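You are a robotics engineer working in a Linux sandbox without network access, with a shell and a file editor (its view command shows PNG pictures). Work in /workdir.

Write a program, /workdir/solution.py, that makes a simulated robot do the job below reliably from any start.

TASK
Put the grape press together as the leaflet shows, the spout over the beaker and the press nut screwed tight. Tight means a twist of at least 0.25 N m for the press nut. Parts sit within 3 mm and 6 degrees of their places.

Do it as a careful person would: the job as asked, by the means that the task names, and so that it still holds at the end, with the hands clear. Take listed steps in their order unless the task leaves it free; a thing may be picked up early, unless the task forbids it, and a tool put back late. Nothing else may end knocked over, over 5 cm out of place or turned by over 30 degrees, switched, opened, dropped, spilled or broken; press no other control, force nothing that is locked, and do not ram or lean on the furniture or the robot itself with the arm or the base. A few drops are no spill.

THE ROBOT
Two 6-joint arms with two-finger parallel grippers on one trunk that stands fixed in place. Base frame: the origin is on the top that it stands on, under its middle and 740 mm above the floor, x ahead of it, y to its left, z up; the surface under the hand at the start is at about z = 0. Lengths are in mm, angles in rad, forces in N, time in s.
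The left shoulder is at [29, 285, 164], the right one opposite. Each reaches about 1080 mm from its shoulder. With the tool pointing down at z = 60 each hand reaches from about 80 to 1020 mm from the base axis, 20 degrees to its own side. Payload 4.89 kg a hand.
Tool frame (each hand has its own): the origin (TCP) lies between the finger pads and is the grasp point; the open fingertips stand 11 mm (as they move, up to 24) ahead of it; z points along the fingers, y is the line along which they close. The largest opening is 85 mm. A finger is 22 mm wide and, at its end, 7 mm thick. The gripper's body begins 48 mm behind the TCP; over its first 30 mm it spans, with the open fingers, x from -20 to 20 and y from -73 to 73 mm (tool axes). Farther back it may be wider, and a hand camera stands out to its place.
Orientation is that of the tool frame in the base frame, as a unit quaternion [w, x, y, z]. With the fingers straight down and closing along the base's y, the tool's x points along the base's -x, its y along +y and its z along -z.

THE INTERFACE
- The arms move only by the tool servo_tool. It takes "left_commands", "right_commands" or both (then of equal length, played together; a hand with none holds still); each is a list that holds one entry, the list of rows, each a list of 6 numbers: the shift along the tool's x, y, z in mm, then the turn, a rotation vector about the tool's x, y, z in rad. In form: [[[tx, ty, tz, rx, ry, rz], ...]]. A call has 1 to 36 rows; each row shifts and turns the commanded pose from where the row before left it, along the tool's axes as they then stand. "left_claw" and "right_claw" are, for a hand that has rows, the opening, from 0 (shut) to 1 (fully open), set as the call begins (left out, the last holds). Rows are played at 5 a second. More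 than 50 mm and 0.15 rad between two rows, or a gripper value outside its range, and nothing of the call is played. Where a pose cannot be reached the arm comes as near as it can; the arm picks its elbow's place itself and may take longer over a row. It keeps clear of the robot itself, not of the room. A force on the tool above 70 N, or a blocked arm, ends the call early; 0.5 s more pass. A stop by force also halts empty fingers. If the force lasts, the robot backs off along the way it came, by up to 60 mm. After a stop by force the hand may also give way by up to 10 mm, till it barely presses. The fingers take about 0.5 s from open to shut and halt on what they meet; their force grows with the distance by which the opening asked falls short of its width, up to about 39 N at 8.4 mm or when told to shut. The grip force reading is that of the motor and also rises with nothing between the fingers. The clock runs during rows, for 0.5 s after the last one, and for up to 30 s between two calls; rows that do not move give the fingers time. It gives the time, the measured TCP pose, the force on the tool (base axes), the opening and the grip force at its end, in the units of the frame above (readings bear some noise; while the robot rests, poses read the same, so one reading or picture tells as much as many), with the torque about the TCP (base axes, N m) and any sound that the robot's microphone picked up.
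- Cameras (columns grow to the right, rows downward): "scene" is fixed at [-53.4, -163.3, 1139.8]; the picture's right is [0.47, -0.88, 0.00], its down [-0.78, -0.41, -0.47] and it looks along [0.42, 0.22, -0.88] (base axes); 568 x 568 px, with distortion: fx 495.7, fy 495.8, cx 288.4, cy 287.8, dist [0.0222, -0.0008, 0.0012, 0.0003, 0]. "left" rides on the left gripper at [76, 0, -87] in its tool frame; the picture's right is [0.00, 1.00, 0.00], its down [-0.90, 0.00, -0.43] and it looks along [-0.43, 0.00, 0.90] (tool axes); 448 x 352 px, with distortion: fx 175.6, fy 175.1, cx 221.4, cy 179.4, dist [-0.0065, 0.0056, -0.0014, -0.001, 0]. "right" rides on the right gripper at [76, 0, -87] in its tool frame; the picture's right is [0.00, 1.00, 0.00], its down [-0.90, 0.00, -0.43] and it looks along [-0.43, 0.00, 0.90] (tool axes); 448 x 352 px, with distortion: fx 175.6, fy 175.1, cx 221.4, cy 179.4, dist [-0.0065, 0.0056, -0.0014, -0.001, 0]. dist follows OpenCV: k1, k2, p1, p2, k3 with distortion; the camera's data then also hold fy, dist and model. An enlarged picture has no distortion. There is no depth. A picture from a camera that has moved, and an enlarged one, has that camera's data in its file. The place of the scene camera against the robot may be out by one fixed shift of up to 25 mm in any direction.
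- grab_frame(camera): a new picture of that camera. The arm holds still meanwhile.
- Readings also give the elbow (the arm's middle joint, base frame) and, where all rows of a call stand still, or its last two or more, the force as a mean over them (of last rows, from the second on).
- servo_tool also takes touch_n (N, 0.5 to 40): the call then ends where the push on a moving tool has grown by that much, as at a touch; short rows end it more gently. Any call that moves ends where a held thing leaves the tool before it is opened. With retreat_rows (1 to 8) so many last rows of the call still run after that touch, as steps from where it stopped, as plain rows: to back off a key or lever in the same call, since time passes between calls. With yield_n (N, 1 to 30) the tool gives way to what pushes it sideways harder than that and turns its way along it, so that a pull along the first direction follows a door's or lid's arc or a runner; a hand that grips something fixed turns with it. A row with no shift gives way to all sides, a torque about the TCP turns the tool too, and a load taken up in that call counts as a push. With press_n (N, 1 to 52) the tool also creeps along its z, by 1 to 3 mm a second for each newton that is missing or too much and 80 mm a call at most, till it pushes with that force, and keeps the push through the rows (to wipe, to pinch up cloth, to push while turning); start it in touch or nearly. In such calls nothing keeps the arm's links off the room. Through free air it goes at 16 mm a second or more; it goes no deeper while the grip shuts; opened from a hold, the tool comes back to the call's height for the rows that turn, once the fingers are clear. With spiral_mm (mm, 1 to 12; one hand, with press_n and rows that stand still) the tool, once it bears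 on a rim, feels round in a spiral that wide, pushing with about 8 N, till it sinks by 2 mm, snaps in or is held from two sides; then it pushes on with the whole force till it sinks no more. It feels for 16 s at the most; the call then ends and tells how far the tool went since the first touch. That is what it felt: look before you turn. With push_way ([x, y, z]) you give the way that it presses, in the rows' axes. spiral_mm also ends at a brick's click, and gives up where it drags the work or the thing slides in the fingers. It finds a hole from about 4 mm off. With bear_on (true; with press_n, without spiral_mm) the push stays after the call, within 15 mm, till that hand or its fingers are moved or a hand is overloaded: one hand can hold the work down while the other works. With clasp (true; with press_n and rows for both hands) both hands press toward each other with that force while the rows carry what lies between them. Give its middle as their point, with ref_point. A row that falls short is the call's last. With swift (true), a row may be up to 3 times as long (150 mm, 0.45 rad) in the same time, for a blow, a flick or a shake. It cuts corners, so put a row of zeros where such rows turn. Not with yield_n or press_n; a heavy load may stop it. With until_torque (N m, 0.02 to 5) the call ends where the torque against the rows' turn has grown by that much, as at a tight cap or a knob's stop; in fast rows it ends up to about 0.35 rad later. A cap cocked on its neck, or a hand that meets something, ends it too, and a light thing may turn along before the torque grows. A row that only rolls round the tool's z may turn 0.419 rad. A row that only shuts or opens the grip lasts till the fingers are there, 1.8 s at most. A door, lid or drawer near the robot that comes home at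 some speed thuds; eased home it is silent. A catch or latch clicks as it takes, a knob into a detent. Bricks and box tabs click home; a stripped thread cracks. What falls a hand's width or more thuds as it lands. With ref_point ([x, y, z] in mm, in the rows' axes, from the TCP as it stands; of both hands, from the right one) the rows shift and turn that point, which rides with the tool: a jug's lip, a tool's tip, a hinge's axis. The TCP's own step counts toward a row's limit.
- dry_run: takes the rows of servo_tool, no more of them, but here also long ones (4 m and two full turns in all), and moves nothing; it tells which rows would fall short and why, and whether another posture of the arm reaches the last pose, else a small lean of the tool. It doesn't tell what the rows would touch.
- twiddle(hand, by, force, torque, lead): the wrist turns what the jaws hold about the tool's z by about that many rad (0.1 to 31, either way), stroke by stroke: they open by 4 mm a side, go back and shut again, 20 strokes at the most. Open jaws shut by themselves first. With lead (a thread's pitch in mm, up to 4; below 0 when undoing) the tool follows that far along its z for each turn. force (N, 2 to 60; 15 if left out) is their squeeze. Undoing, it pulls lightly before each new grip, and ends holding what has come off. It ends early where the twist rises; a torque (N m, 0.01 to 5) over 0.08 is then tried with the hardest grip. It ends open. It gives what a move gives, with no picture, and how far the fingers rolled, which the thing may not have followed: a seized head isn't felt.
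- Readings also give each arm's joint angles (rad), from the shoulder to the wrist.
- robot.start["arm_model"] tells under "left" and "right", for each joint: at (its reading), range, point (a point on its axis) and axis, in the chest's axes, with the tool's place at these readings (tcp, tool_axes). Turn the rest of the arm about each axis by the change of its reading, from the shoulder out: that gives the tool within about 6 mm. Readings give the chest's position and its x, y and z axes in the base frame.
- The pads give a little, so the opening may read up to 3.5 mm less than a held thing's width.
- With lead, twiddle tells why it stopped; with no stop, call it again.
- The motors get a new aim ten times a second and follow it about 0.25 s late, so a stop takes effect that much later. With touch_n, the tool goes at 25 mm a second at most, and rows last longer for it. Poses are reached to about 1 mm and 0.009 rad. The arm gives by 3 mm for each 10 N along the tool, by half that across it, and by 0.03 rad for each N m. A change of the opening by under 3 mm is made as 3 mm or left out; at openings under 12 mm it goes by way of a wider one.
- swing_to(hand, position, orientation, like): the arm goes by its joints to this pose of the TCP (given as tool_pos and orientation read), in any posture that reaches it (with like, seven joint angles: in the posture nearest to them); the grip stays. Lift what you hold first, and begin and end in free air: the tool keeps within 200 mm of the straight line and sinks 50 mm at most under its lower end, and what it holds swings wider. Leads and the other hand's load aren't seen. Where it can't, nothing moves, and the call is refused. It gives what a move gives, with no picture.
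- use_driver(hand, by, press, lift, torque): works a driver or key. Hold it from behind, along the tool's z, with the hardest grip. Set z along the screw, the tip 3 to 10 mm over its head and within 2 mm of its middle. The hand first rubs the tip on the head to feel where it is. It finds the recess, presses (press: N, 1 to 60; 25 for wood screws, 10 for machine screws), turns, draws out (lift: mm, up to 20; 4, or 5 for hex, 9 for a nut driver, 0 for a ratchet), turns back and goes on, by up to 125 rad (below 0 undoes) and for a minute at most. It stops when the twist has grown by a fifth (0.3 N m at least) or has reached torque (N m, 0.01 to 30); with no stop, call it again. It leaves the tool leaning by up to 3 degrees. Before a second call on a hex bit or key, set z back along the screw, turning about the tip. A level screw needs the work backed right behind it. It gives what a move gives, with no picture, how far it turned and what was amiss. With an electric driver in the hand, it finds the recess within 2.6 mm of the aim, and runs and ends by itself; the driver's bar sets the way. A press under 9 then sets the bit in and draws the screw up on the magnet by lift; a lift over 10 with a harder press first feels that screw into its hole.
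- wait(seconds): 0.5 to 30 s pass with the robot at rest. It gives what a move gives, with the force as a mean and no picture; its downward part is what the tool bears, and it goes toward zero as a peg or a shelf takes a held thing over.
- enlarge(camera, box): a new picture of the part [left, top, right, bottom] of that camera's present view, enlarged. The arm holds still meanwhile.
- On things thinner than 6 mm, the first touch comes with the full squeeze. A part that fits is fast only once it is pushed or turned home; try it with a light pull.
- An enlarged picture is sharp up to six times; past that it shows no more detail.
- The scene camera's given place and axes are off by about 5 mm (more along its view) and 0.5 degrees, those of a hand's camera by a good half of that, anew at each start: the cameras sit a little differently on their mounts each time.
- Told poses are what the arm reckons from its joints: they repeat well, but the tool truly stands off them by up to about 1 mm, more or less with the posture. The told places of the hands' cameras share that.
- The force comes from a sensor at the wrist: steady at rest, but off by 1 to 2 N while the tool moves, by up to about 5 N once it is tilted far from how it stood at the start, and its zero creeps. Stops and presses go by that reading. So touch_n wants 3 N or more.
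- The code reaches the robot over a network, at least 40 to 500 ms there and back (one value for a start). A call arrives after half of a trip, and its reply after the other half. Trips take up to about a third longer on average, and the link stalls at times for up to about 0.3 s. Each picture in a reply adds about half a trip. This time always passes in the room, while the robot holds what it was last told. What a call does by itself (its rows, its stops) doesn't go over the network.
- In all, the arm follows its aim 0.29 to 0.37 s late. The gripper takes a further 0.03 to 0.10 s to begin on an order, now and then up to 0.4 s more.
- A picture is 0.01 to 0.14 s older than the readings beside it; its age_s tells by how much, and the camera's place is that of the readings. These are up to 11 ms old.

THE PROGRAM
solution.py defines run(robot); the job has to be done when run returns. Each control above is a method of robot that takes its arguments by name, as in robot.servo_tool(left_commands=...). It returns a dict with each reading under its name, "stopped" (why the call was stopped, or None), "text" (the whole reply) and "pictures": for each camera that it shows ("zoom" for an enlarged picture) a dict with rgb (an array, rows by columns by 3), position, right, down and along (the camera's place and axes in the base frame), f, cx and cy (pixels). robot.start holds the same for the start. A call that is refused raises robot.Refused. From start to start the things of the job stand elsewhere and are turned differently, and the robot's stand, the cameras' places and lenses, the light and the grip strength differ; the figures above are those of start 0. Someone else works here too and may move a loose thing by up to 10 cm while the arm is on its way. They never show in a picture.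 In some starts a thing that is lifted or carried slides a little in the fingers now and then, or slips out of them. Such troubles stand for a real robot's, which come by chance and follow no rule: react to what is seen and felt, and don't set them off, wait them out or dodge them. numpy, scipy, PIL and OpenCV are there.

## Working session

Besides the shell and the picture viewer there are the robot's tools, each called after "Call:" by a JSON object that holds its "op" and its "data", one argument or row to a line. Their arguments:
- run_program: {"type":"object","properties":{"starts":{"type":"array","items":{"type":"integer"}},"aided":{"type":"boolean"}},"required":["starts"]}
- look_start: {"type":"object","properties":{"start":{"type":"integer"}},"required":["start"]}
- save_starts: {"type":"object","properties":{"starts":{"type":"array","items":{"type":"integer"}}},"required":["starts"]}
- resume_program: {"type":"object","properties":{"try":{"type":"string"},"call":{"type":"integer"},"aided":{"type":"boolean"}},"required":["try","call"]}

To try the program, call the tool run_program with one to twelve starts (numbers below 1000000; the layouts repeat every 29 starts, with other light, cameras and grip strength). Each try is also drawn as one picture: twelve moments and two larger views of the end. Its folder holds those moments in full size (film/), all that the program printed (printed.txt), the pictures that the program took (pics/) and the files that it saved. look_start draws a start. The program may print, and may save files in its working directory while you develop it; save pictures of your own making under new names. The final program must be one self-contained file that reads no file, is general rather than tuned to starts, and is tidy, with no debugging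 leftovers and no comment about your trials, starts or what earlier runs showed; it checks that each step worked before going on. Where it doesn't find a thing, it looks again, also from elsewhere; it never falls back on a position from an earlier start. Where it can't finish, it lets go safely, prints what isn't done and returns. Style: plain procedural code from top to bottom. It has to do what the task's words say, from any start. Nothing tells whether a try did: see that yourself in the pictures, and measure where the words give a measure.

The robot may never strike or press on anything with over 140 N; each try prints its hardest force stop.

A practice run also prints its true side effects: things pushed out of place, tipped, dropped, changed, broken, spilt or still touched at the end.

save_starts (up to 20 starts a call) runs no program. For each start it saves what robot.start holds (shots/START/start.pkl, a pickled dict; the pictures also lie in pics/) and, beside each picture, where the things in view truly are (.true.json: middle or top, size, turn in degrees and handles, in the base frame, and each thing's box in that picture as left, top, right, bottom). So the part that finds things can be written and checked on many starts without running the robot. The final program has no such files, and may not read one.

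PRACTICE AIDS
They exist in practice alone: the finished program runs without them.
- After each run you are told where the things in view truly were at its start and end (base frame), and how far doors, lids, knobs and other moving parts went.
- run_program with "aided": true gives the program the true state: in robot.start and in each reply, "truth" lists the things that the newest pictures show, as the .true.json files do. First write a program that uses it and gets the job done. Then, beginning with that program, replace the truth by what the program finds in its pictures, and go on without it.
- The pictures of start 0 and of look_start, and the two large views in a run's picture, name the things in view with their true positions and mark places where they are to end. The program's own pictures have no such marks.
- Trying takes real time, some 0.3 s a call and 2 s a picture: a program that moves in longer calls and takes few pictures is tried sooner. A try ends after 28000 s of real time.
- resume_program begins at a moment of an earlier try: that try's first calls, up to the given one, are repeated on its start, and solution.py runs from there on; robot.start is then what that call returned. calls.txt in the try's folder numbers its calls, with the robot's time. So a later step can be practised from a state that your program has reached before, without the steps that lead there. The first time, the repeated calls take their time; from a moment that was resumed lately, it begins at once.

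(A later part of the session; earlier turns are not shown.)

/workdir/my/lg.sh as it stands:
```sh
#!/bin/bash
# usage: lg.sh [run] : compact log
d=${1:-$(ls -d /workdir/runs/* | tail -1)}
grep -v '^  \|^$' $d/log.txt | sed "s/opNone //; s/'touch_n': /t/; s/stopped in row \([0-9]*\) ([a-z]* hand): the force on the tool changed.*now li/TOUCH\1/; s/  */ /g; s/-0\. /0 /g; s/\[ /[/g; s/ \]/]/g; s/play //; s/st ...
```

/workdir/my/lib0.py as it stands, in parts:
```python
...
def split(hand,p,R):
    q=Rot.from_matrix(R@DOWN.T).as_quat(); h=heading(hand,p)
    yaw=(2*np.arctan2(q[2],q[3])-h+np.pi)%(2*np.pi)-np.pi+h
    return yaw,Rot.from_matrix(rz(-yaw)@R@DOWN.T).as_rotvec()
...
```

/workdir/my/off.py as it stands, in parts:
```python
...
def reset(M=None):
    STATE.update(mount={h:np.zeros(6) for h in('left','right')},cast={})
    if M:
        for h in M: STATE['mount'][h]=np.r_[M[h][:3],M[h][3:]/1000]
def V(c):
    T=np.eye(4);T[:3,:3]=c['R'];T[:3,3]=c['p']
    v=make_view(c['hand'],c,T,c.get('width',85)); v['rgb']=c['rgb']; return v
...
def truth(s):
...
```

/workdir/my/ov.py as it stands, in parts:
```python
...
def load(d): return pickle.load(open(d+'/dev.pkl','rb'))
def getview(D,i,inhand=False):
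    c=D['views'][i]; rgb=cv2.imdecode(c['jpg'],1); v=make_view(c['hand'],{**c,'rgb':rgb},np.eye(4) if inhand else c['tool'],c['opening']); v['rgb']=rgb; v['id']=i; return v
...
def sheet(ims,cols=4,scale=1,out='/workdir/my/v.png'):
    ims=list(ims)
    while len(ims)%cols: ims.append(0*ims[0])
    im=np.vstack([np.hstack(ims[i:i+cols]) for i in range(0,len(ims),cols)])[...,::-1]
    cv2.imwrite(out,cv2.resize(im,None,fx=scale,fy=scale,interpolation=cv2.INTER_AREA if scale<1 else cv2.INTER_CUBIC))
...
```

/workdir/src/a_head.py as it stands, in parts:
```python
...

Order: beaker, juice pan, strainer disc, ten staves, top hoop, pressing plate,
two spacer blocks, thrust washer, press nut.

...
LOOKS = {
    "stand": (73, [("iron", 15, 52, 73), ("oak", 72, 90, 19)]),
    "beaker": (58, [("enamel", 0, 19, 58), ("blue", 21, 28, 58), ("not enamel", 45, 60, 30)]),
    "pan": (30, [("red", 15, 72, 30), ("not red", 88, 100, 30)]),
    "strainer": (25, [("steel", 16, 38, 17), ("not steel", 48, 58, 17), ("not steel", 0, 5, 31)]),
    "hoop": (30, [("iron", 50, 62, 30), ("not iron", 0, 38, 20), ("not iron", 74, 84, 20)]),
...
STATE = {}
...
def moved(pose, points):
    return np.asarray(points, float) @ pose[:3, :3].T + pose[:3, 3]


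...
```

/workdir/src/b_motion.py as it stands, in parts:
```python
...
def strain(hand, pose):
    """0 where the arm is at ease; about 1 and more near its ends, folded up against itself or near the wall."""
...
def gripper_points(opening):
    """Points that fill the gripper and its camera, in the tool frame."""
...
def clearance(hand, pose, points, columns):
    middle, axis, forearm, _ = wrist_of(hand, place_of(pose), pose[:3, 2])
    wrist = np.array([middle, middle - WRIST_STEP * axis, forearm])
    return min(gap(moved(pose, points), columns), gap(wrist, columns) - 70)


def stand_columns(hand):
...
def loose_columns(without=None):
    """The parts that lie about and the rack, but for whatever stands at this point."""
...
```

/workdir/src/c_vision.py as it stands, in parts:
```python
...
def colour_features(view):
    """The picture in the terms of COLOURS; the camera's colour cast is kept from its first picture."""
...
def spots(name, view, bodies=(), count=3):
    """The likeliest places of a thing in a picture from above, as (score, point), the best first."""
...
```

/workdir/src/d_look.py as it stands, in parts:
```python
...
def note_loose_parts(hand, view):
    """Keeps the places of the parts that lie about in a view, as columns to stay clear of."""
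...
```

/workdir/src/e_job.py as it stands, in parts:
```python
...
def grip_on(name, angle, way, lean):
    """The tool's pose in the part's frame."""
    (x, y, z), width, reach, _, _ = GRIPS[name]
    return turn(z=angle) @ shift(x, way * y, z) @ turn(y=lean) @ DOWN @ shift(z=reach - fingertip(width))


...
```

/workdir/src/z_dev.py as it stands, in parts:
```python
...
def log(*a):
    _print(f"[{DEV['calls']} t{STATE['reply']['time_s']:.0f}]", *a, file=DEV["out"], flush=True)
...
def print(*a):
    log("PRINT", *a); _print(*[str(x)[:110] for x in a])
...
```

```bash
cd /workdir && cat my/off.py | head -40; cat my/sheet.py; ls shots | tr '\n' ' '; ls shots/11 shots/11/pics; python3 - <<'E'
import json
t=json.load(open('/workdir/shots/11/pics/000_scene.true.json'))
print(type(t), t.keys() if isinstance(t,dict) else len(t))
L=t if isinstance(t,list) else t.get('things')
for x in L: print({k:v for k,v in x.items() if k!='box'})
E
```

```text
import sys,pickle,json,time
exec(open('/workdir/src/a_head.py').read()+open('/workdir/src/c_vision.py').read())
np.set_printoptions(precision=2,suppress=True,linewidth=200)
def reset(M=None):
    STATE.update(mount={h:np.zeros(6) for h in('left','right')},cast={})
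    if M:
        for h in M: STATE['mount'][h]=np.r_[M[h][:3],M[h][3:]/1000]
def V(c):
    T=np.eye(4);T[:3,:3]=c['R'];T[:3,3]=c['p']
    v=make_view(c['hand'],c,T,c.get('width',85)); v['rgb']=c['rgb']; return v
def overlay(view,name,pose,others=(),scale=1,im=None):
    if im is None: im=cv2.resize(view['rgb'],None,fx=scale,fy=scale,interpolation=cv2.INTER_CUBIC)
    P,W=seen_edges(name,pose,view,others)
    if len(P):
      for u,v in (project(view,moved(pose,P))+.5)*scale-.5: cv2.circle(im,(int(round(u*16)),int(round(v*16))),11,(0,255,0),-1,cv2.LINE_AA,4)
    return im
def sheet(ims,cols=4,out='/workdir/my/v.png',scale=1):
    ims=list(ims)
    while len(ims)%cols: ims.append(0*ims[0])
    im=np.vstack([np.hstack(ims[i:i+cols]) for i in range(0,len(ims),cols)])[...,::-1]
    cv2.imwrite(out,cv2.resize(im,None,fx=scale,fy=scale,interpolation=cv2.INTER_AREA))
def truth(s):
    th={}
    for ss in (s%29,s%29+29):
      for c in ['scene','left','right']:
        try:
            for t in json.load(open(f'/workdir/shots/{ss}/pics/000_{c}.true.json'))['things']: th.setdefault(t['name'],[]).append(t)
        except FileNotFoundError: pass
    return th
import sys,numpy as np,cv2
# usage: sheet.py out cols scale files...
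out,cols,scale=sys.argv[1],int(sys.argv[2]),float(sys.argv[3])
ims=[]
for f in sys.argv[4:]:
    im=cv2.imread(f); im=cv2.resize(im,None,fx=scale,fy=scale,interpolation=cv2.INTER_AREA if scale<1 else cv2.INTER_CUBIC)
    cv2.putText(im,f.split('/')[-1][:-4],(4,14),0,0.45,(0,255,255),1); ims.append(im)
h=max(i.shape[0] for i in ims); w=max(i.shape[1] for i in ims)
S=np.zeros((h*((len(ims)+cols-1)//cols),w*cols,3),np.uint8)
for k,im in enumerate(ims): S[k//cols*h:k//cols*h+im.shape[0],k%cols*w:k%cols*w+im.shape[1]]=im
cv2.imwrite(out,S)
0 1 10 11 12 13 14 15 16 17 18 19 2 20 21 22 23 24 25 26 27 28 29 3 30 31 32 33 34 35 36 37 38 39 4 5 6 7 8 9 shots/11:
pics
start.pkl

shots/11/pics:
000_left.json
000_left.png
000_left.true.json
000_right.json
000_right.png
000_right.true.json
000_scene.json
000_scene.png
000_scene.true.json
<class 'dict'> dict_keys(['time_s', 'things'])
{'name': 'press stand', 'centre': [282.0, 134.0, 112.0], 'size': [190.0, 270.0, 225.0], 'yaw': -89.0, 'tilt': 0, 'foot_top_z': [0.0, 225.0]}
{'name': 'juice pan', 'centre': [383.0, 553.0, 27.0], 'size': [157.0, 186.0, 26.0], 'yaw': -92.0, 'tilt': 0, 'foot_top_z': [14.0, 40.0]}
{'name': 'enamel beaker', 'centre': [437.0, 310.0, 38.0], 'size': [52.0, 52.0, 47.0], 'yaw': 146.0, 'tilt': 0, 'foot_top_z': [14.0, 61.0]}
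{'name': 'stave', 'centre': [390.0, -48.0, 64.0], 'size': [26.0, 9.0, 100.0], 'yaw': -90.0, 'tilt': 0, 'foot_top_z': [14.0, 114.0]}
{'name': 'stave', 'centre': [390.0, -104.0, 64.0], 'size': [26.0, 9.0, 100.0], 'yaw': -90.0, 'tilt': 0, 'foot_top_z': [14.0, 114.0]}
{'name': 'stave', 'centre': [390.0, -160.0, 64.0], 'size': [26.0, 9.0, 100.0], 'yaw': -90.0, 'tilt': 0, 'foot_top_z': [14.0, 114.0]}
{'name': 'stave', 'centre': [390.0, -216.0, 64.0], 'size': [26.0, 9.0, 100.0], 'yaw': -90.0, 'tilt': 0, 'foot_top_z': [14.0, 114.0]}
{'name': 'stave', 'centre': [390.0, -272.0, 64.0], 'size': [26.0, 9.0, 100.0], 'yaw': -90.0, 'tilt': 0, 'foot_top_z': [14.0, 114.0]}
{'name': 'stave', 'centre': [445.0, -48.0, 64.0], 'size': [26.0, 9.0, 100.0], 'yaw': -90.0, 'tilt': 0, 'foot_top_z': [14.0, 114.0]}
{'name': 'stave', 'centre': [445.0, -104.0, 64.0], 'size': [26.0, 9.0, 100.0], 'yaw': -90.0, 'tilt': 0, 'foot_top_z': [14.0, 114.0]}
{'name': 'stave', 'centre': [445.0, -160.0, 64.0], 'size': [26.0, 9.0, 100.0], 'yaw': -90.0, 'tilt': 0, 'foot_top_z': [14.0, 114.0]}
{'name': 'stave', 'centre': [445.0, -216.0, 64.0], 'size': [26.0, 9.0, 100.0], 'yaw': -90.0, 'tilt': 0, 'foot_top_z': [14.0, 114.0]}
{'name': 'stave', 'centre': [445.0, -272.0, 64.0], 'size': [26.0, 9.0, 100.0], 'yaw': -90.0, 'tilt': 0, 'foot_top_z': [14.0, 114.0]}
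{'name': 'strainer disc', 'centre': [295.0, -75.0, 23.0], 'size': [85.0, 85.0, 17.0], 'yaw': -90.0, 'tilt': 0, 'foot_top_z': [14.0, 31.0]}
{'name': 'pressing plate', 'centre': [273.0, -309.0, 42.0], 'size': [85.0, 85.0, 55.0], 'yaw': 14.0, 'tilt': 0, 'foot_top_z': [14.0, 69.0]}
{'name': 'spacer block', 'centre': [136.0, -295.0, 21.0], 'size': [51.0, 51.0, 22.0], 'yaw': 149.0, 'tilt': 30, 'foot_top_z': [-5.0, 48.0]}
```

```bash
cd /workdir && python3 - <<'E'
import cv2,numpy as np
ims=[]
for s in (11,14,0,19,5,22):
    im=cv2.imread(f'shots/{s}/pics/000_scene.png'); cv2.putText(im,str(s),(4,20),0,0.7,(0,255,255),2); ims.append(im)
S=np.vstack([np.hstack(ims[:3]),np.hstack(ims[3:])]); cv2.imwrite('my/v.png',cv2.resize(S,None,fx=.9,fy=.9,interpolation=cv2.INTER_AREA))
E
python3 - <<'E'
exec(open('/workdir/my/off.py').read())
names=['press stand','enamel beaker','juice pan','strainer disc','top hoop','pressing plate','spacer block','thrust washer','press nut']
alln=set()
for s in range(29):
    th=truth(s); alln|=set(th)
    out=[]
    for n in names:
        seen=[]
        for t in th.get(n,[]):
            if all(np.linalg.norm(np.subtract(t['centre'],u['centre']))>30 for u in seen): seen.append(t)
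        out.append(n.split()[-1][:3 if n!='strainer disc' else 2]+' '+'|'.join(f"{t['centre'][0]:.0f},{t['centre'][1]:.0f}"+(f"t{t['tilt']}" if t['tilt'] else '') for t in seen))
    print(s,' '.join(out))
print(alln)
E
```

```text
0 sta 350,70 bea 454,240 pan 403,500 di 358,-129 hoo 210,463t12 pla  blo  was 229,323 nut 
1 sta 350,70 bea 496,220 pan 434,394 di 365,-130 hoo 204,467t9 pla  blo  was 244,304 nut 
2 sta 347,87 bea 495,274 pan 442,414 di 358,-138 hoo 247,486t2 pla 311,-350 blo  was 247,336 nut 
3 sta 350,70 bea 444,219 pan 445,383 di 345,-125 hoo 258,498t10 pla 364,-263 blo  was 253,298 nut 
4 sta 355,90 bea 480,268 pan 444,427 di 338,-131 hoo 229,472 pla  blo  was 252,342 nut 
5 sta 300,-5 bea 497,119t30 pan 423,330 di 353,-227 hoo 227,365 pla 291,-469t20 blo 210,-276 was 240,226 nut 
6 sta 391,134 bea 498,280 pan 440,462 di 345,-75 hoo 220,524t11 pla 348,-301 blo  was 248,376 nut 
7 sta 350,70 bea 479,242 pan 447,414 di 341,-130 hoo 233,495t10 pla  blo  was 246,299 nut 
8 sta 339,83 bea 462,258 pan 421,416 di 345,-133 hoo 234,480 pla  blo  was 232,324 nut 
9 sta 326,31 bea 455,194 pan 395,372 di 300,-183 hoo  pla 312,-417 blo 199,-227 was 202,290 nut 
10 sta 335,75 bea 536,79 pan 426,434 di 362,-136 hoo 215,449 pla  blo  was 246,324 nut 
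11 sta 282,134 bea 437,310 pan 383,553 di 295,-75 hoo  pla 273,-309 blo 136,-295t30 was  nut 
12 sta 339,72 bea 497,237 pan 431,425 di 332,-127 hoo 215,470t11 pla  blo  was 247,324 nut 
13 sta 343,74 bea 468,257 pan 442,409 di 369,-127 hoo 213,503t8 pla  blo  was 255,314 nut 
14 sta 357,71 bea 493,246 pan 421,409 di 312,-116 hoo 206,430 pla  blo  was 235,312 nut 
15 sta 350,70 bea 431,214 pan 440,400 di 371,-138 hoo 225,508t8 pla  blo  was 250,310 nut 
16 sta 350,70 bea 503,252 pan 442,411 di 334,-131 hoo 239,513t9 pla  blo  was 250,310 nut 
17 sta 310,125 bea 406,296 pan 392,454 di 295,-75 hoo 216,526 pla  blo  was 203,362 nut 
18 sta 337,83 bea 457,248 pan 430,409 di 311,-131 hoo 226,471t12 pla  blo  was 238,323 nut 
19 sta 226,75 bea 480,242 pan 440,400 di 345,-125 hoo 219,478t9 pla  blo  was 250,310 nut 
20 sta 350,70 bea 464,242 pan 430,402 di 339,-137 hoo 247,510t11 pla 320,-393t15 blo  was  nut 
21 sta 367,74 bea 466,234 pan 423,415 di 345,-125 hoo 249,434 pla  blo  was 236,319 nut 
22 sta 350,70 bea 434,237 pan 419,415 di 219,-111t19 hoo  pla 376,-311 blo  was 239,308 nut 
23 sta 348,27 bea 449,208 pan 426,404 di 210,-179 hoo  pla 363,-191 blo  was 237,260 nut 
24 sta 350,70 bea 437,253 pan 434,387 di 310,-126 hoo 216,472t9 pla  blo  was 240,307 nut 
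25 sta 350,-30 bea 499,143 pan 422,317 di 345,-225 hoo 193,316 pla  blo  was 245,204 nut 
26 sta 350,70 bea 437,230 pan 440,400 di 341,-128 hoo 218,508t8 pla  blo  was 250,310 nut 
27 sta 350,70 bea 434,227 pan 432,388 di 345,-125 hoo 209,435t11 pla  blo  was 243,294 nut 
28 sta 275,118 bea 460,293 pan 439,445 di 345,-75 hoo 228,534t9 pla  blo  was 248,356 nut 
{'stave', 'spacer block', 'pressing plate', 'top hoop', 'press stand', 'strainer disc', 'enamel beaker', 'thrust washer', 'juice pan'}
```

View /workdir/my/v.png

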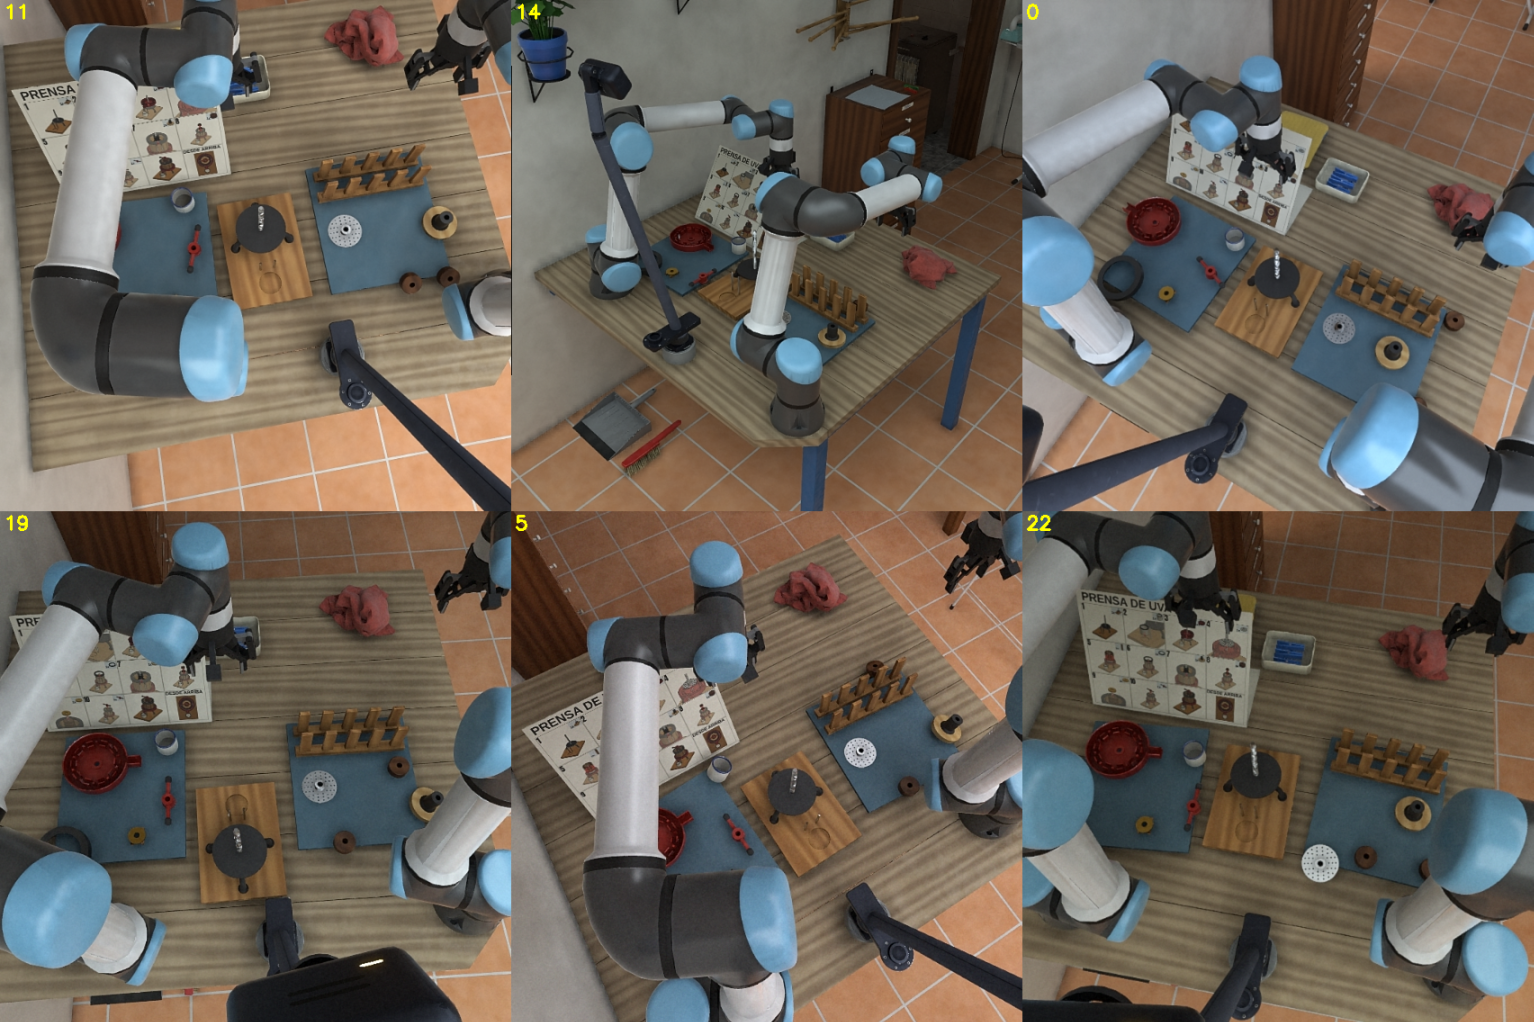

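```bash
cd /workdir && python3 my/sheet.py my/v.png 3 1 shots/5/pics/000_left.png shots/25/pics/000_left.png shots/34/pics/000_left.png shots/9/pics/000_left.png shots/23/pics/000_left.png shots/38/pics/000_left.png; ls runs | tr '\n' ' '
```

```text
003_start0 004_start0 005_start0 006_start0 007_start0 008_start0 009_start1 009_start10 009_start11 009_start12 009_start2 009_start3 009_start4 009_start5 009_start6 009_start7 009_start8 009_start9 010_start0 011_start0 012_start0 013_start0 014_start0 015_start0 016_start0 017_start0 018_start0 019_start0 020_start0 021_start0 022_start0 023_start0 024_start0 025_start0 026_start0 027_start0 028_start0 029_start0 030_start34 030_start40 030_start43 
```

View /workdir/my/v.png

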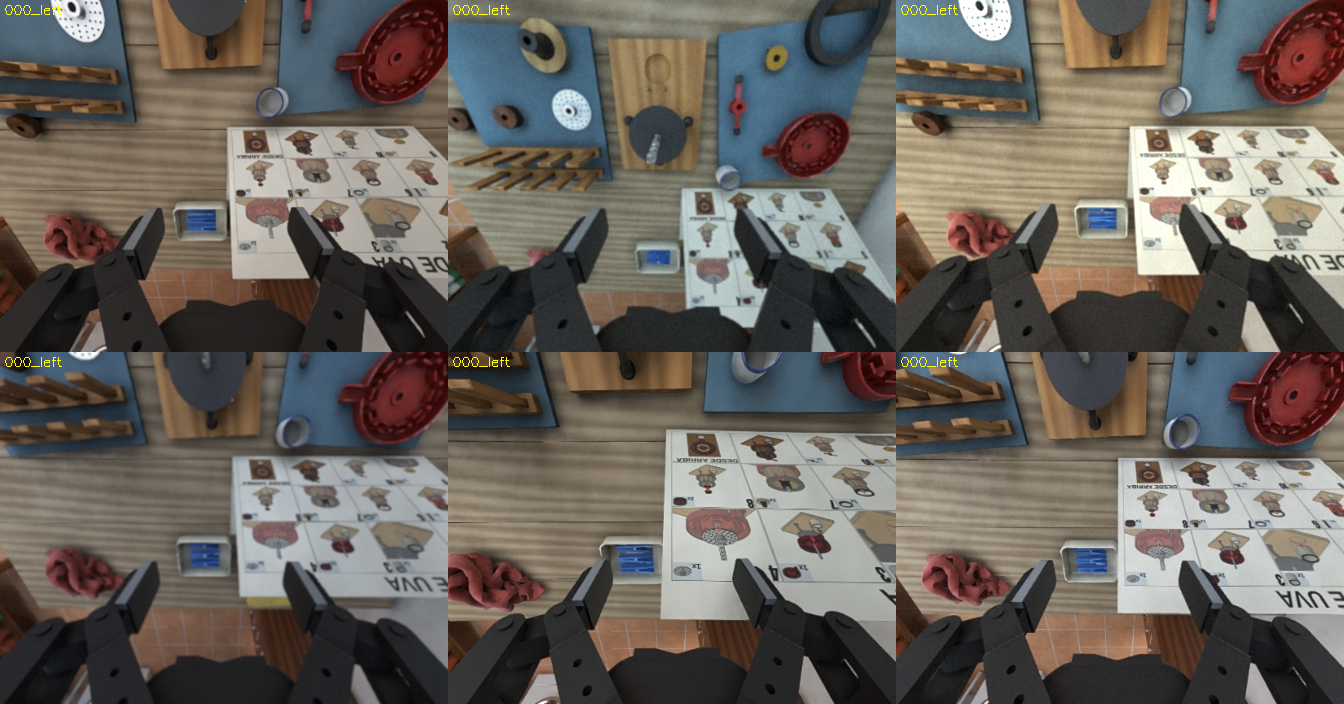

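```bash
cd /workdir && my/lg.sh runs/030_start43 | tail -32 | cut -c1-420; ls runs/030_start43
```

```text
[102 t149] fit#10 pan inhand v[29] s0.70 [-1.3 -75.1 40.7] tilt177.4 d[-0.2 -1.9 -3.7] rv[-2.1 -1.4 1.5]
[103 t151] settle n1 [-0.1 0. 0.3] [1.4 0.3 2.3]
[104 t154] left n10 {t5.0} -> [355.2 133.3 247.1] F[0.8 0.3 -3.5] w3.6 g30.3 
[105 t160] left n14 {t10.0} -> [355.7 132.4 116.2] F[-0.4 3. -2.5] w3.6 g30.2 
[106 t162] left n7 {t4.0} -> [355. 132.9 111.6] F[0.7 -0.2 -2.6] w3.6 g29.7 TOUCH6 
[107 t163] left n1 op12.3 {} -> [355.2 132.6 111.7] F[0.2 0. -0.2] w11.9 g0.0 
[116 t172] fit#11 pan v[30, 31] s0.74 [397.4 68.1 73.7] tilt0.6 d[-0.1 0.8 0.2] rv[-0.3 0.6 0.1]
[116 t172] === STEP 3 strainer 0
[122 t182] fit#12 strainer v[33] s0.92 [312.4 -116.8 13.6] tilt0.0 d[0.2 0 -0.4] rv[0. 0 7.9]
[125 t185] fit#13 strainer v[33, 34] s0.87 [312.3 -116.7 14.6] tilt0.2 d[0 0.1 1.] rv[0 0.2 -6.5]
[125 t185] plan right strainer NONE dry0
[126 t189] plan left strainer NONE dry0
[126 t189] PRINT strainer: neither hand can take it
[126 t189] RECOVER left strainer [599.8 339.8 440.1] from None
[132 t195] fit#14 strainer v[35, 36] s0.19 [400.8 71.6 87.4] tilt2.3 d[-3.4 -2.8 4.9] rv[1.7 1.5 -0.6]
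[137 t202] fit#15 strainer v[38] s0.14 [567.2 100.6 1.4] tilt9.8 d[-4.9 -19.6 -12.6] rv[9.3 3.2 0.1]
[140 t206] fit#16 strainer v[39] s0.31 [580.5 275.7 2.2] tilt12.5 d[6.3 17.5 -11.8] rv[-6.4 -10.8 -0.5]
[143 t208] fit#17 strainer v[39, 40] s0.15 [580.3 275.3 5.] tilt12.5 d[0.4 -0.6 2.7] rv[-1.1 0.7 -4.5]
[148 t215] fit#18 strainer v[42] s0.23 [702.2 120.4 6.9] tilt13.1 d[-0.4 8.4 -7.1] rv[7.7 -10.6 -1.6]
[151 t218] fit#19 strainer v[43] s0.15 [570.3 124.7 13.6] tilt15.2 d[3.7 2.7 -0.4] rv[6.2 -13.9 -0.5]
[156 t225] fit#20 strainer v[45] s0.98 [312.6 -115.7 13.8] tilt0.2 d[-0.8 0.5 -0.2] rv[0. 0.2 0]
[159 t228] fit#21 strainer v[45, 46] s0.86 [312.6 -115.5 13.4] tilt0.2 d[-0.1 0.2 -0.4] rv[0 0. -1.1]
[160 t228] plan left strainer dry1 at[302.2 -115.3 42.9] z[0.6 0 -0.8] roll-1.0 strain0.0 put z[0.5 -0.3 -0.8] roll0.0
[161 t230] left n7 op38.0 {} -> [246.4 -180.4 270.] F[0.1 0.6 0.4] w37.6 g0.0 ['left hand out of reach, approached as far as the arm can:row 2 (row 2: the arm would meet the other arm; short by 25.0 mm and 0.105 rad)']
[161 t230] GOFAIL from [232.2 -195.5 295.2] rv[-27. -177.9 -0.4] via [array([302.3, -115.3, 164.])] at [246.4 -180.4 270.] rv[22.2 171.5 1.] [1.098, 0.284, 0.0, 1.461, 1.805, 1.679, 0.836] time_s: 230.0 | left_tool_pos: [246.4, -180.4, 270.0] | left_orientation: [0.062, 0.128, 0.99, 0.006] | left_wrist_force: [0.1, 0.6, 0.4] | left_moment: [-0.06, 0.03, -0.02] | left_gripper_width: 37.6 | left_gripper_force: 0.0 | le
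[161 t230] PRINT strainer: the left hand did not get there (out of reach)
[161 t230] RECOVER left strainer [246.4 -180.4 270.] from None
[162 t231] left n1 op32.0 {} -> [246.3 -180.4 269.9] F[0. 0.3 0.5] w31.7 g0.0 
[163 t232] left n5 {} -> [246.3 -180.3 271.1] F[-0.2 0.6 0.1] w31.7 g0.0 ['left hand out of reach, approached as far as the arm can:row 1 (row 1: the arm would meet the other arm; short by 7.0 mm and 0.0 rad)']
[163 t232] GOFAIL from [246.3 -180.4 269.9] rv[22.2 171.5 1.] via [array([246.3, -180.4, 299.9])] at [246.3 -180.3 271.1] rv[22.2 171.5 1.] [1.098, 0.283, 0.0, 1.459, 1.803, 1.681, 0.836] time_s: 232.3 | left_tool_pos: [246.3, -180.3, 271.1] | left_orientation: [0.062, 0.128, 0.99, 0.006] | left_wrist_force: [-0.2, 0.6, 0.1] | left_moment: [-0.07, -0.03, -0.02] | left_gripper_width: 31.7 | left_gripper_force: 0.0 | l
[163 t232] PRINT Stopped: the left hand did not get there (out of reach). Not done: strainer, stave, stave, stave, stave, stave, stave, stave, stave, stave, stave, hoop, plate, block, block, washer, nut.
[165 t238] end; real 232 s
calls.txt
dev.pkl
film
film.png
log.txt
pics
printed.txt
solution.py
state_0.pkl
state_1.pkl
state_2.pkl
state_3.pkl
```

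```bash
cd /workdir && my/lg.sh runs/030_start34 | sed -n '/STEP 1 /,$p' | cut -c1-200 | head -60
```

```text
[46 t74] === STEP 1 beaker 0
[52 t85] fit#2 beaker v[19] s0.29 [476.2 124.3 15.9] tilt29.7 d[-0.2 -22.7 1.9] rv[15. 25.6 2.1]
[55 t90] fit#3 beaker v[20] s0.16 [267.9 349.3 20.4] tilt26.3 d[-8.4 4.4 6.4] rv[-12.6 -23.1 0.1]
[60 t98] fit#4 beaker v[22] s0.73 [495.7 129.3 13.4] tilt27.8 d[9.9 -18. -0.6] rv[27.8 0.2 7.1]
[64 t104] fit#5 beaker v[22, 23] s0.82 [495.6 131.1 12.2] tilt30.3 d[0. 1. -1.9] rv[2.5 0. -1.6]
[65 t104] plan left beaker dry1 at[497.1 110.6 47.3] z[0 0.5 -0.9] roll0.6 strain0.0 put z[0. 0. -1.] roll-0.7
[68 t110] fit#6 beaker v[24] s0.77 [495.6 131.2 12.] tilt30.5 d[0.1 -0.1 -0.2] rv[0.2 0. 0.]
[71 t115] settle n3 [-0.5 0.5 -0.3] [0.4 -1.3 -0.5]
[72 t118] left n9 {t5.0} -> [497.6 110.2 47.3] F[-0.7 -2.1 0.6] w68.3 g0.1 
[73 t120] left n1 op0.0 {} -> [497.6 109.9 47.4] F[-0.4 -2.2 0.7] w51.7 g25.5 
[78 t130] fit#7 beaker inhand v[25] s0.73 [-0.1 -0.1 41.6] tilt179.9 d[-0.1 -0.1 -0.8] rv[-0.1 0 0.]
[81 t136] settle n3 [0.5 -0.6 -0.3] [-2.8 0 1.5]
[82 t138] left n6 {t5.0} -> [214.8 -7.2 56.1] F[0.9 -0.6 1.] w51.7 g26.4 TOUCH6 
[83 t139] left n1 op62.0 {} -> [214.8 -7.2 56.] F[0.2 -0.9 0.4] w61.9 g0.1 
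[91 t149] fit#8 beaker v[26, 27] s0.84 [213.7 -7. 16.9] tilt0.1 d[-0.7 0.1 1.8] rv[-0.2 0 1.1]
[91 t149] === STEP 2 pan 0
[96 t158] fit#9 pan v[29] s0.92 [420.5 344.7 13.6] tilt0.3 d[-1.9 -7.8 -0.4] rv[0.1 0.3 -85.8]
[99 t162] fit#10 pan v[29, 30] s0.77 [420.7 344.7 14.3] tilt0.8 d[0 0.2 0.7] rv[0.1 0.5 -0.2]
[100 t162] plan left pan dry1 at[362.2 295. 50.8] z[0 0. -1.] roll0.9 strain0.0 put z[0. 0. -1.] roll1.8
[103 t168] fit#11 pan v[31] s0.82 [421.1 344. 14.4] tilt0.3 d[0.7 0.4 0.1] rv[-0.2 -0.7 0]
[106 t173] settle n3 [-0.3 0.6 0.4] [-7.5 0.3 5.]
[107 t175] left n6 {t5.0} -> [363.1 294.5 51.7] F[-0.4 -0.5 0.7] w12.9 g0.0 
[108 t176] left n1 op0.0 {} -> [363.1 294.4 51.7] F[0.7 -0.6 1.1] w3.1 g22.0 
[113 t186] fit#12 pan inhand v[32] s0.29 [2.6 76.5 37.7] tilt179.6 d[-2.1 -1.5 -0.7] rv[0.2 -0.4 1.3]
[113 t186] PRINT pan: the pan is not seen in the fingers
[113 t186] RECOVER left pan [293.5 57.7 275.] from [363.1 294.4 51.7]
[117 t197] left n11 {t5.0} -> [363.8 294.4 52.8] F[-0.1 -0.4 -1.4] w3.1 g22.4 TOUCH11
[118 t198] left n1 op12.3 {} -> [363.2 293.7 53.1] F[0.2 -0.3 0.4] w11.9 g0.0 
[126 t209] fit#13 pan v[33, 34] s0.10 [337.7 -4. 74.2] tilt2.4 d[2.2 0.5 0.6] rv[-1.5 -1.9 -0.3]
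[132 t220] fit#14 pan v[36] s0.81 [419.5 343.5 13.9] tilt0.1 d[-2.2 -9.4 -0.1] rv[0 -0.2 94.9]
[135 t224] fit#15 pan v[36, 37] s0.68 [419.9 343.6 15.9] tilt0.7 d[0.1 -0.4 2.] rv[0.8 -0.2 -0.1]
[136 t224] plan left pan dry1 at[402.9 269. 52.8] z[0 0. -1.] roll0.2 strain0.0 put z[0. 0. -1.] roll-2.0
[139 t230] fit#16 pan v[38] s0.70 [421.1 343.8 14.9] tilt0.2 d[0.1 -1.3 -1.] rv[-0.5 0.4 0.]
[142 t235] settle n3 [-0.4 -0.1 0.4] [-3.3 0.8 2.9]
[143 t237] left n6 {t5.0} -> [403.8 269.1 51.7] F[0.2 -0.5 0.1] w13.6 g0.1 
[144 t238] left n1 op0.0 {} -> [403.7 269.1 51.8] F[-1.2 -0.1 -0.4] w3.1 g22.1 
[149 t248] fit#17 pan inhand v[39] s0.32 [-0.5 74.9 45.2] tilt174.2 d[-1.7 0 -8.2] rv[1.5 -5.6 -1.2]
[151 t252] settle n2 [-0.3 -0.5 -0.1] [0.4 -2.6 -3.9]
[152 t255] left n10 {t5.0} -> [406.9 -24.7 260.8] F[-1.4 -2.3 -3.6] w4.1 g22.6 
[153 t260] left n14 {t10.0} -> [407.6 -23.6 167.1] F[0.1 -1.8 -4.9] w4.1 g22.8 TOUCH12
[154 t263] left n14 {} -> [406.6 -23.8 242.4] F[-0.6 -0.8 -0.8] w0.0 g21.3 stopped in row 9 (left hand): the held thing left the tool; the commanded pose is now the measured one 
[154 t263] GOFAIL from [407.6 -23.6 167.1] rv[-106.5 138.5 -2.6] via [array([407.6, -23.6, 288.4])] at [406.6 -23.8 242.4] rv[-106.2 138.4 -2.6] [0.705, 0.147, 0.0, 1.698, 1.895, 1.658, 2.011] time_s:
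[154 t263] PRINT pan: the left hand did not get there (stopped in row 9 (left hand): the held thing left the tool; the commanded pose is now the measured one)
[154 t263] RECOVER left pan lost [406.6 -23.8 242.4] from [403.7 269.1 51.8]
[155 t264] left n1 op12.3 {} -> [406.5 -23.9 242.4] F[-0.9 -1. -0.6] w11.9 g0.0 
[159 t271] LOSTVIEW 40
[165 t277] fit#18 pan v[41, 42] s0.15 [343. -3.1 75.8] tilt0.5 d[-3.1 -0.2 2.2] rv[-0.4 0.3 0.8]
[170 t286] fit#19 pan v[44] s0.36 [384.9 -0.2 13.2] tilt12.3 d[-11.9 -8.4 -0.8] rv[-3.3 -11.8 -0.1]
[173 t290] fit#20 pan v[44, 45] s0.23 [387.9 -1.6 13.2] tilt18.3 d[2.9 -1.4 -0.6] rv[-0.3 -6.1 0.7]
[176 t294] fit#21 pan v[46] s0.22 [390.3 61. -13.8] tilt7.3 d[-8.5 12.7 -27.8] rv[3.2 10.7 -175.6]
[182 t304] fit#22 pan v[48] s0.40 [381.2 -10.2 16.4] tilt11.0 d[-2.4 -24.3 2.4] rv[-6.1 -9.1 5.8]
[185 t308] fit#23 pan v[48, 49] s0.38 [387.9 -10.4 26.6] tilt21.9 d[8.1 -2. 8.9] rv[-1.4 -11.6 -1.2]
[188 t312] fit#24 pan v[50] s0.30 [365.7 15.1 8.3] tilt15.2 d[6.1 -31. -5.7] rv[-11.8 -13.4 -110.7]
[191 t316] fit#25 pan v[50, 51] s0.20 [368.4 8.8 12.1] tilt10.3 d[5.6 5.1 2.] rv[-15. 21.3 -38.3]
[196 t325] fit#26 pan v[53] s0.21 [393.9 22.5 -2.6] tilt13.2 d[-18.6 4.8 -16.6] rv[8.5 10.2 -15.8]
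[199 t328] fit#27 pan v[54] s0.22 [388.7 48. 23.3] tilt10.0 d[8.2 0.3 9.3] rv[9.2 -10.7 159.2]
[204 t337] fit#28 pan v[56] s0.23 [346.6 107. -0.4] tilt9.9 d[-1.1 -32.5 -14.4] rv[-1.6 -15.1 -176.1]
[207 t341] fit#29 pan v[57] s0.19 [314.6 103.1 3.4] tilt6.2 d[-3.1 -8.4 -10.6] rv[-1.5 6. 7.8]
[213 t353] fit#30 pan v[59] s0.36 [383.7 -7.4 11.4] tilt7.9 d[-17.5 6.4 -2.6] rv[-4.7 -6.4 7.6]
[216 t356] fit#31 pan v[59, 60] s0.32 [380.4 -1.5 21.9] tilt9.0 d[-1.3 5.4 11.2] rv[13.7 4. -2.5]
```

```bash
cd /workdir && cat > my/dbg1.py <<'E'
import sys
sys.argv=['x']
exec(open('/workdir/my/ov.py').read().split("if __name__")[0])
d='/workdir/runs/030_start43'; D=load(d); STATE.update(pickle.load(open(d+'/state_3.pkl','rb')))
v=getview(D,32); note_loose_parts('right',v)
print(np.array(STATE['loose']))
pose=D['fits'][13]['pose']; hand='right'; name='strainer'
pts=gripper_points(38); lying=loose_columns(moved(pose,(0,0,8)))+stand_columns(hand)
for lean in (-0.7,0.96):
  for take in np.radians(np.arange(0,360,30)):
    tool=pose@grip_on(name,take,1,lean)
    cl=[(clearance(hand,tool,pts,[c]),np.round(c)) for c in lying]; cl.sort(key=lambda x:x[0])
    print(lean,np.round(tool[:3,2],1),round(strain(hand,tool),1),round(cl[0][0]),cl[0][1], 'zmin',round(moved(tool,pts)[:,2].min()))
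sheet([v['rgb']],1,1.5)
E
python3 my/dbg1.py
```

```text
[[ 572.54  119.65   45.     39.  ]
 [ 210.54   73.65   45.     77.  ]
 [ 571.81  120.48   45.     39.  ]
 [ 205.81  430.48   67.     40.  ]
 [ 207.81   78.48   45.     77.  ]
 [ 233.81  312.48   23.     27.  ]
 [ 281.81  204.48   65.     46.  ]
 [ 312.17 -116.76   45.     39.  ]
 [ 360.17 -252.76   67.     40.  ]
 [ 350.17 -302.76   45.     77.  ]
 [ 226.17 -150.76   28.     44.  ]
 [ 512.17 -244.76   23.     27.  ]
 [ 226.17 -150.76   65.     46.  ]]
-0.7 [ 0.6  0.  -0.8] 0.5 -2 [ 226. -151.   65.   46.] zmin 19
-0.7 [ 0.5  0.3 -0.8] 1.6 -1 [ 226. -151.   65.   46.] zmin 19
-0.7 [ 0.3  0.6 -0.8] 2.0 -3 [ 226. -151.   65.   46.] zmin 19
-0.7 [-0.   0.6 -0.8] 0.9 -9 [ 350. -303.   45.   77.] zmin 19
-0.7 [-0.3  0.5 -0.8] 0.0 -5 [ 226. -151.   65.   46.] zmin 19
-0.7 [-0.6  0.3 -0.8] 0.1 -9 [ 427. -201.   14.  114.] zmin 19
-0.7 [-0.6 -0.  -0.8] 1.0 -11 [425. -89.  14. 114.] zmin 19
-0.7 [-0.6 -0.3 -0.8] 1.8 -18 [398.  68. 108.  99.] zmin 19
-0.7 [-0.3 -0.6 -0.8] 1.0 -47 [398.  68. 108.  99.] zmin 19
-0.7 [ 0.  -0.6 -0.8] 0.1 -35 [398.  68. 108.  99.] zmin 19
-0.7 [ 0.3 -0.6 -0.8] 0.0 -6 [ 226. -151.   65.   46.] zmin 19
-0.7 [ 0.6 -0.3 -0.8] 0.0 -6 [ 226. -151.   65.   46.] zmin 19
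0.96 [-0.8 -0.  -0.6] 0.0 -10 [ 426. -145.   14.  114.] zmin 19
0.96 [-0.7 -0.4 -0.6] 0.0 -17 [398.  68. 108.  99.] zmin 19
0.96 [-0.4 -0.7 -0.6] 0.0 -61 [398.  68.   7. 228.] zmin 19
0.96 [ 0.  -0.8 -0.6] 0.0 -25 [398.  68. 108.  99.] zmin 19
0.96 [ 0.4 -0.7 -0.6] 0.0 -8 [ 226. -151.   65.   46.] zmin 19
0.96 [ 0.7 -0.4 -0.6] 0.0 -10 [ 226. -151.   65.   46.] zmin 19
0.96 [ 0.8  0.  -0.6] 0.5 -8 [ 226. -151.   65.   46.] zmin 19
0.96 [ 0.7  0.4 -0.6] 1.8 -8 [ 226. -151.   65.   46.] zmin 19
0.96 [ 0.4  0.7 -0.6] 2.7 -10 [ 226. -151.   65.   46.] zmin 19
0.96 [-0.   0.8 -0.6] 1.3 -10 [ 226. -151.   65.   46.] zmin 19
0.96 [-0.4  0.7 -0.6] 0.0 -5 [ 226. -151.   65.   46.] zmin 19
0.96 [-0.7  0.4 -0.6] 0.0 -12 [ 427. -201.   14.  114.] zmin 19
```

View /workdir/my/v.png

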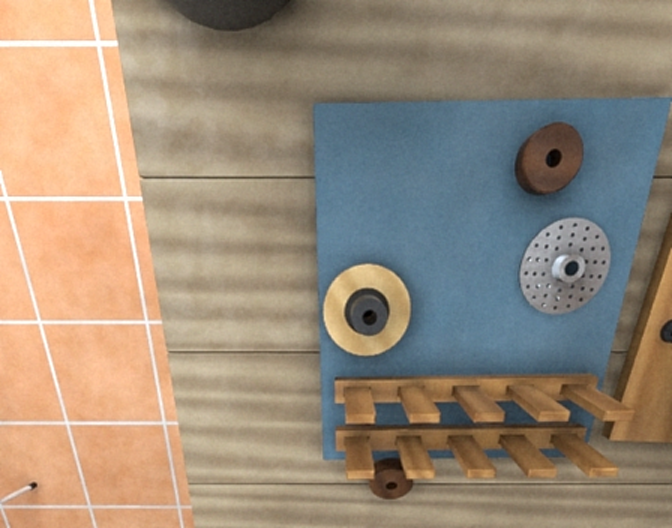

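```bash
cd /workdir && ls -t my | head -50 | tr '\n' ' '; ls runs/009_start3; grep -l 009_start my/*.py | head; sed -n 1,40p $(grep -l 'spots' $(grep -l 009_start my/*.py) | head -1)
```

```text
v.png dbg1.py stack.py b.png a.png exp.py t.py w.png ortho.py grid.py lg.sh t21.py t20.py t19.py t18.py marks.py t17.py ov.py t16.py t15.py t14.py t13.py t12.py t11.py off.py t10.py t9.py t8.py ef.py t7.py a5.png a4.png a3.png a2.png a1.png t6.py M8.pkl t5.py v2.png v1.png lib0.py t4.py t3.py t2.py t1.py sheet.py tab.py sheet18.png sheet12.png sheet6.png calls.txt
film
film.png
log.pkl
pics
printed.txt
solution.py
my/t10.py
my/t11.py
my/t15.py
my/t16.py
my/t9.py
exec(open('my/off.py').read())
for s in range(1,13):
    A=[V(c) for c in pickle.load(open(f'runs/009_start{s}/log.pkl','rb'))]; reset()
    colour_features(A[1])
    o=f'{s} '
    for n,i in (('stand',0),('beaker',1),('pan',1),('hoop',1),('washer',1),('nut',1),('strainer',2),('plate',2),('block',2)):
        f=spots(n,A[i]); o+=f"{n} {f[0][1][0]:.0f},{f[0][1][1]:.0f} "+'/'.join('%.0f'%(100*a[0]) for a in f[:3 if n=='block' else 2])+' | '
    print(o)
```

```bash
cd /workdir && cat > my/t22.py <<'E'
exec(open('my/off.py').read())
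for s in range(1,13):
    A=[V(c) for c in pickle.load(open(f'runs/009_start{s}/log.pkl','rb'))]; reset()
    colour_features(A[1])
    if s==1: print([ (v['hand'],v['tool'][:3,3].round()) for v in A])
    for i in (1,2):
      c=[(sc,n,p) for n in LOOKS if n!='stand' for sc,p in spots(n,A[i],(),3 if n=='block' else 2) if sc>0.03]
      c.sort(key=lambda x:-x[0]); print(s,i,' '.join(f"{n[:3]}{100*sc:.0f}({p[0]:.0f},{p[1]:.0f})" for sc,n,p in c))
E
python3 my/t22.py
```

```text
[('left', array([350.,  50., 400.])), ('left', array([350., 369., 400.])), ('right', array([ 350., -280.,  400.]))]
1 1 was96(242,305) hoo72(204,467) pan58(432,421) pan38(408,389) nut32(260,229) str29(574,261) str28(550,215) nut19(382,365) hoo15(324,97) pla15(262,101) pla12(204,119) was11(456,153) bea10(494,223) bea5(458,245) blo4(366,145) blo3(458,87)
1 2 pla81(382,-310) str62(360,-134) blo41(232,-184) blo36(244,-296) hoo23(420,10) str21(578,126) pla16(324,-304) hoo16(458,24) was14(556,-194) was14(560,-258) nut13(232,-184) nut12(244,-296) bea6(330,-150) bea5(368,-168) pan4(218,-240) pan4(182,-188) blo3(456,54)
2 1 hoo91(250,485) was81(250,333) pan58(448,437) pan42(424,405) nut29(338,231) str26(578,437) str25(572,167) nut24(380,215) pla15(256,109) bea15(500,271) hoo15(162,427) pla14(204,113) was12(466,157) bea5(462,291) blo3(368,155)
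2 2 pla72(306,-354) str70(354,-138) blo56(210,-270) blo48(196,-166) str19(340,-96) pla16(364,-362) hoo13(410,14) was13(386,-0) was13(432,-4) nut12(196,-168) nut12(210,-270) hoo7(336,-318) bea7(354,-132) bea6(350,-174) pan4(186,-218) pan3(154,-148)
3 1 was96(251,296) hoo78(255,494) pan53(447,406) pan37(423,374) str29(561,316) str27(579,252) bea27(445,216) nut27(273,220) nut22(421,314) hoo15(167,440) pla13(253,112) pla12(203,114) was12(433,144) blo4(365,138) bea4(241,442)
3 2 pla82(361,-267) str66(343,-129) blo40(241,-345) hoo24(425,11) str21(577,127) blo19(175,-193) pla17(303,-271) hoo16(463,25) was14(525,-269) was13(347,29) nut12(241,-345) nut12(177,-193) bea7(341,-123) bea6(323,-159) pan4(193,-361) pan3(223,-389) blo3(119,-369)
4 1 hoo86(226,472) was83(248,342) pan61(440,450) nut41(360,258) pan40(416,418) str28(572,256) str27(550,124) bea23(478,268) nut22(418,358) pla15(256,112) pla15(298,94) hoo15(424,156) was12(462,168) bea4(444,290) blo4(366,162)
4 2 pla79(377,-242) str67(335,-132) blo48(247,-358) str18(321,-92) pla17(319,-232) was14(539,-250) was14(395,2) hoo13(423,16) nut13(247,-358) hoo11(371,-192) blo10(349,-386) nut10(349,-386) bea6(339,-126) bea6(311,-156) pan4(291,-382) pan4(199,-374) blo3(461,80)
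5 1 hoo85(228,365) was76(240,225) pan50(422,353) pan36(398,321) str32(502,107) nut29(304,171) str28(580,155) nut27(344,173) hoo14(164,279) was13(282,75) pla8(454,59) pla8(398,57) bea7(478,147) bea5(278,355)
5 2 str73(354,-225) pla55(290,-465) blo36(210,-275) str31(552,67) hoo17(272,-27) pla16(240,-435) hoo16(374,-61) was15(350,-59) was15(530,-391) nut12(560,99) nut11(212,-275) bea7(360,-213) bea6(322,-227) pan4(164,-289) pan4(168,-249) blo3(514,-411)
6 1 was84(245,376) hoo83(219,522) pan60(435,474) nut56(371,296) pan38(453,510) str27(577,490) str27(577,304) nut22(433,382) hoo15(163,434) bea14(497,280) pla12(301,96) pla12(315,52) was11(469,212) bea4(265,496) blo4(403,204)
6 2 pla84(344,-303) str65(342,-75) blo27(370,-191) pla18(286,-297) str17(294,-73) blo16(172,-125) was14(478,49) was13(524,-209) nut11(172,-127) nut11(372,-189) hoo8(368,-259) hoo7(328,-259) bea6(340,-73) bea6(350,-113) pan3(150,-95) pan3(148,-159)
7 1 was95(245,299) hoo82(231,495) pan57(449,409) pan38(425,441) nut37(303,217) str28(579,255) str27(577,441) bea23(481,243) nut22(441,507) pla16(203,115) hoo16(165,415) pla14(245,73) was11(459,149) blo5(367,139) bea4(447,271) blo4(459,81)
7 2 pla78(344,-298) str66(342,-134) blo43(242,-348) hoo23(428,12) str19(332,-94) blo18(456,-380) hoo16(466,26) pla16(344,-358) was13(394,-18) was12(346,28) nut12(242,-348) nut11(456,-380) bea7(344,-128) bea6(322,-162) pan4(190,-358) pan4(214,-390) blo4(458,56)
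8 1 hoo90(239,480) was85(237,324) pan61(425,440) pan38(401,408) nut34(361,232) bea31(467,258) str30(569,264) str28(557,326) nut21(407,346) hoo17(167,406) pla14(293,94) pla14(197,116) was11(461,150) blo5(367,152) bea4(359,86)
8 2 pla78(384,-310) str66(348,-134) blo48(214,-164) blo46(230,-302) hoo19(404,8) str18(336,-94) pla17(378,-368) was14(382,16) hoo13(444,20) was13(534,-276) nut13(214,-164) nut12(230,-300) bea7(346,-126) bea6(328,-162) pan4(178,-320) pan4(166,-170) blo4(448,62)
9 1 was96(200,290) hoo82(222,428) pan55(398,396) pan36(374,364) nut32(294,202) str27(546,50) str25(510,70) hoo21(396,88) nut21(462,368) was12(406,114) pla10(226,114) bea9(456,192) pla9(288,94) blo5(430,46) blo4(338,104) bea4(270,398)
9 2 pla76(310,-411) str75(298,-181) blo52(198,-223) blo28(334,-303) str20(578,99) pla17(256,-391) hoo16(400,-23) hoo15(342,-15) was14(368,-47) nut14(198,-223) was13(324,-7) nut11(334,-303) bea7(314,-181) bea6(274,-187) blo3(340,-39) pan3(164,-255)
10 1 was89(246,324) hoo78(214,450) pan56(424,458) nut41(334,260) pan39(406,422) str29(576,266) str27(578,446) nut23(414,362) hoo15(486,58) bea14(530,86) pla13(242,112) pla11(228,150) was11(418,162) blo4(440,98) blo4(346,150) bea4(350,88)
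10 2 pla82(301,-354) str63(359,-136) blo34(221,-154) str25(525,76) pla18(243,-350) hoo16(411,10) was14(387,16) was13(431,-2) nut12(221,-154) bea10(527,70) nut8(197,-336) hoo7(449,26) bea6(357,-128) blo6(197,-336) pan4(167,-364) pan4(173,-158) blo3(117,-366)
11 1 hoo74(186,578) nut67(314,300) pan65(396,546) pan38(358,532) was36(192,374) str29(536,164) str25(576,280) bea20(438,308) nut19(286,548) pla18(280,100) hoo16(164,478) pla16(380,82) was10(350,210) blo6(392,142) bea4(182,518)
11 2 pla78(276,-311) str65(298,-77) blo20(134,-297) str18(274,-43) pla17(284,-371) was14(370,45) nut12(134,-297) was11(458,-85) hoo8(374,-73) nut7(146,-219) hoo7(260,-359) bea7(298,-73) bea6(292,-117) blo4(136,-203) pan4(160,-343) pan3(162,-383)
12 1 was89(248,322) hoo80(216,468) pan62(434,446) pan40(410,414) str28(552,206) nut27(306,244) str27(578,434) nut22(416,352) hoo15(418,124) pla14(194,122) pla14(232,78) was11(452,142) bea10(498,232) bea5(460,252) blo4(358,138)
12 2 str69(330,-126) pla63(314,-368) blo52(212,-350) blo42(246,-266) hoo22(406,6) str18(318,-86) pla17(268,-334) hoo15(444,20) was13(382,10) was13(332,32) nut13(212,-348) nut11(248,-268) bea7(330,-120) bea6(312,-156) pan4(172,-376) pan4(202,-302) blo3(444,60)
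```

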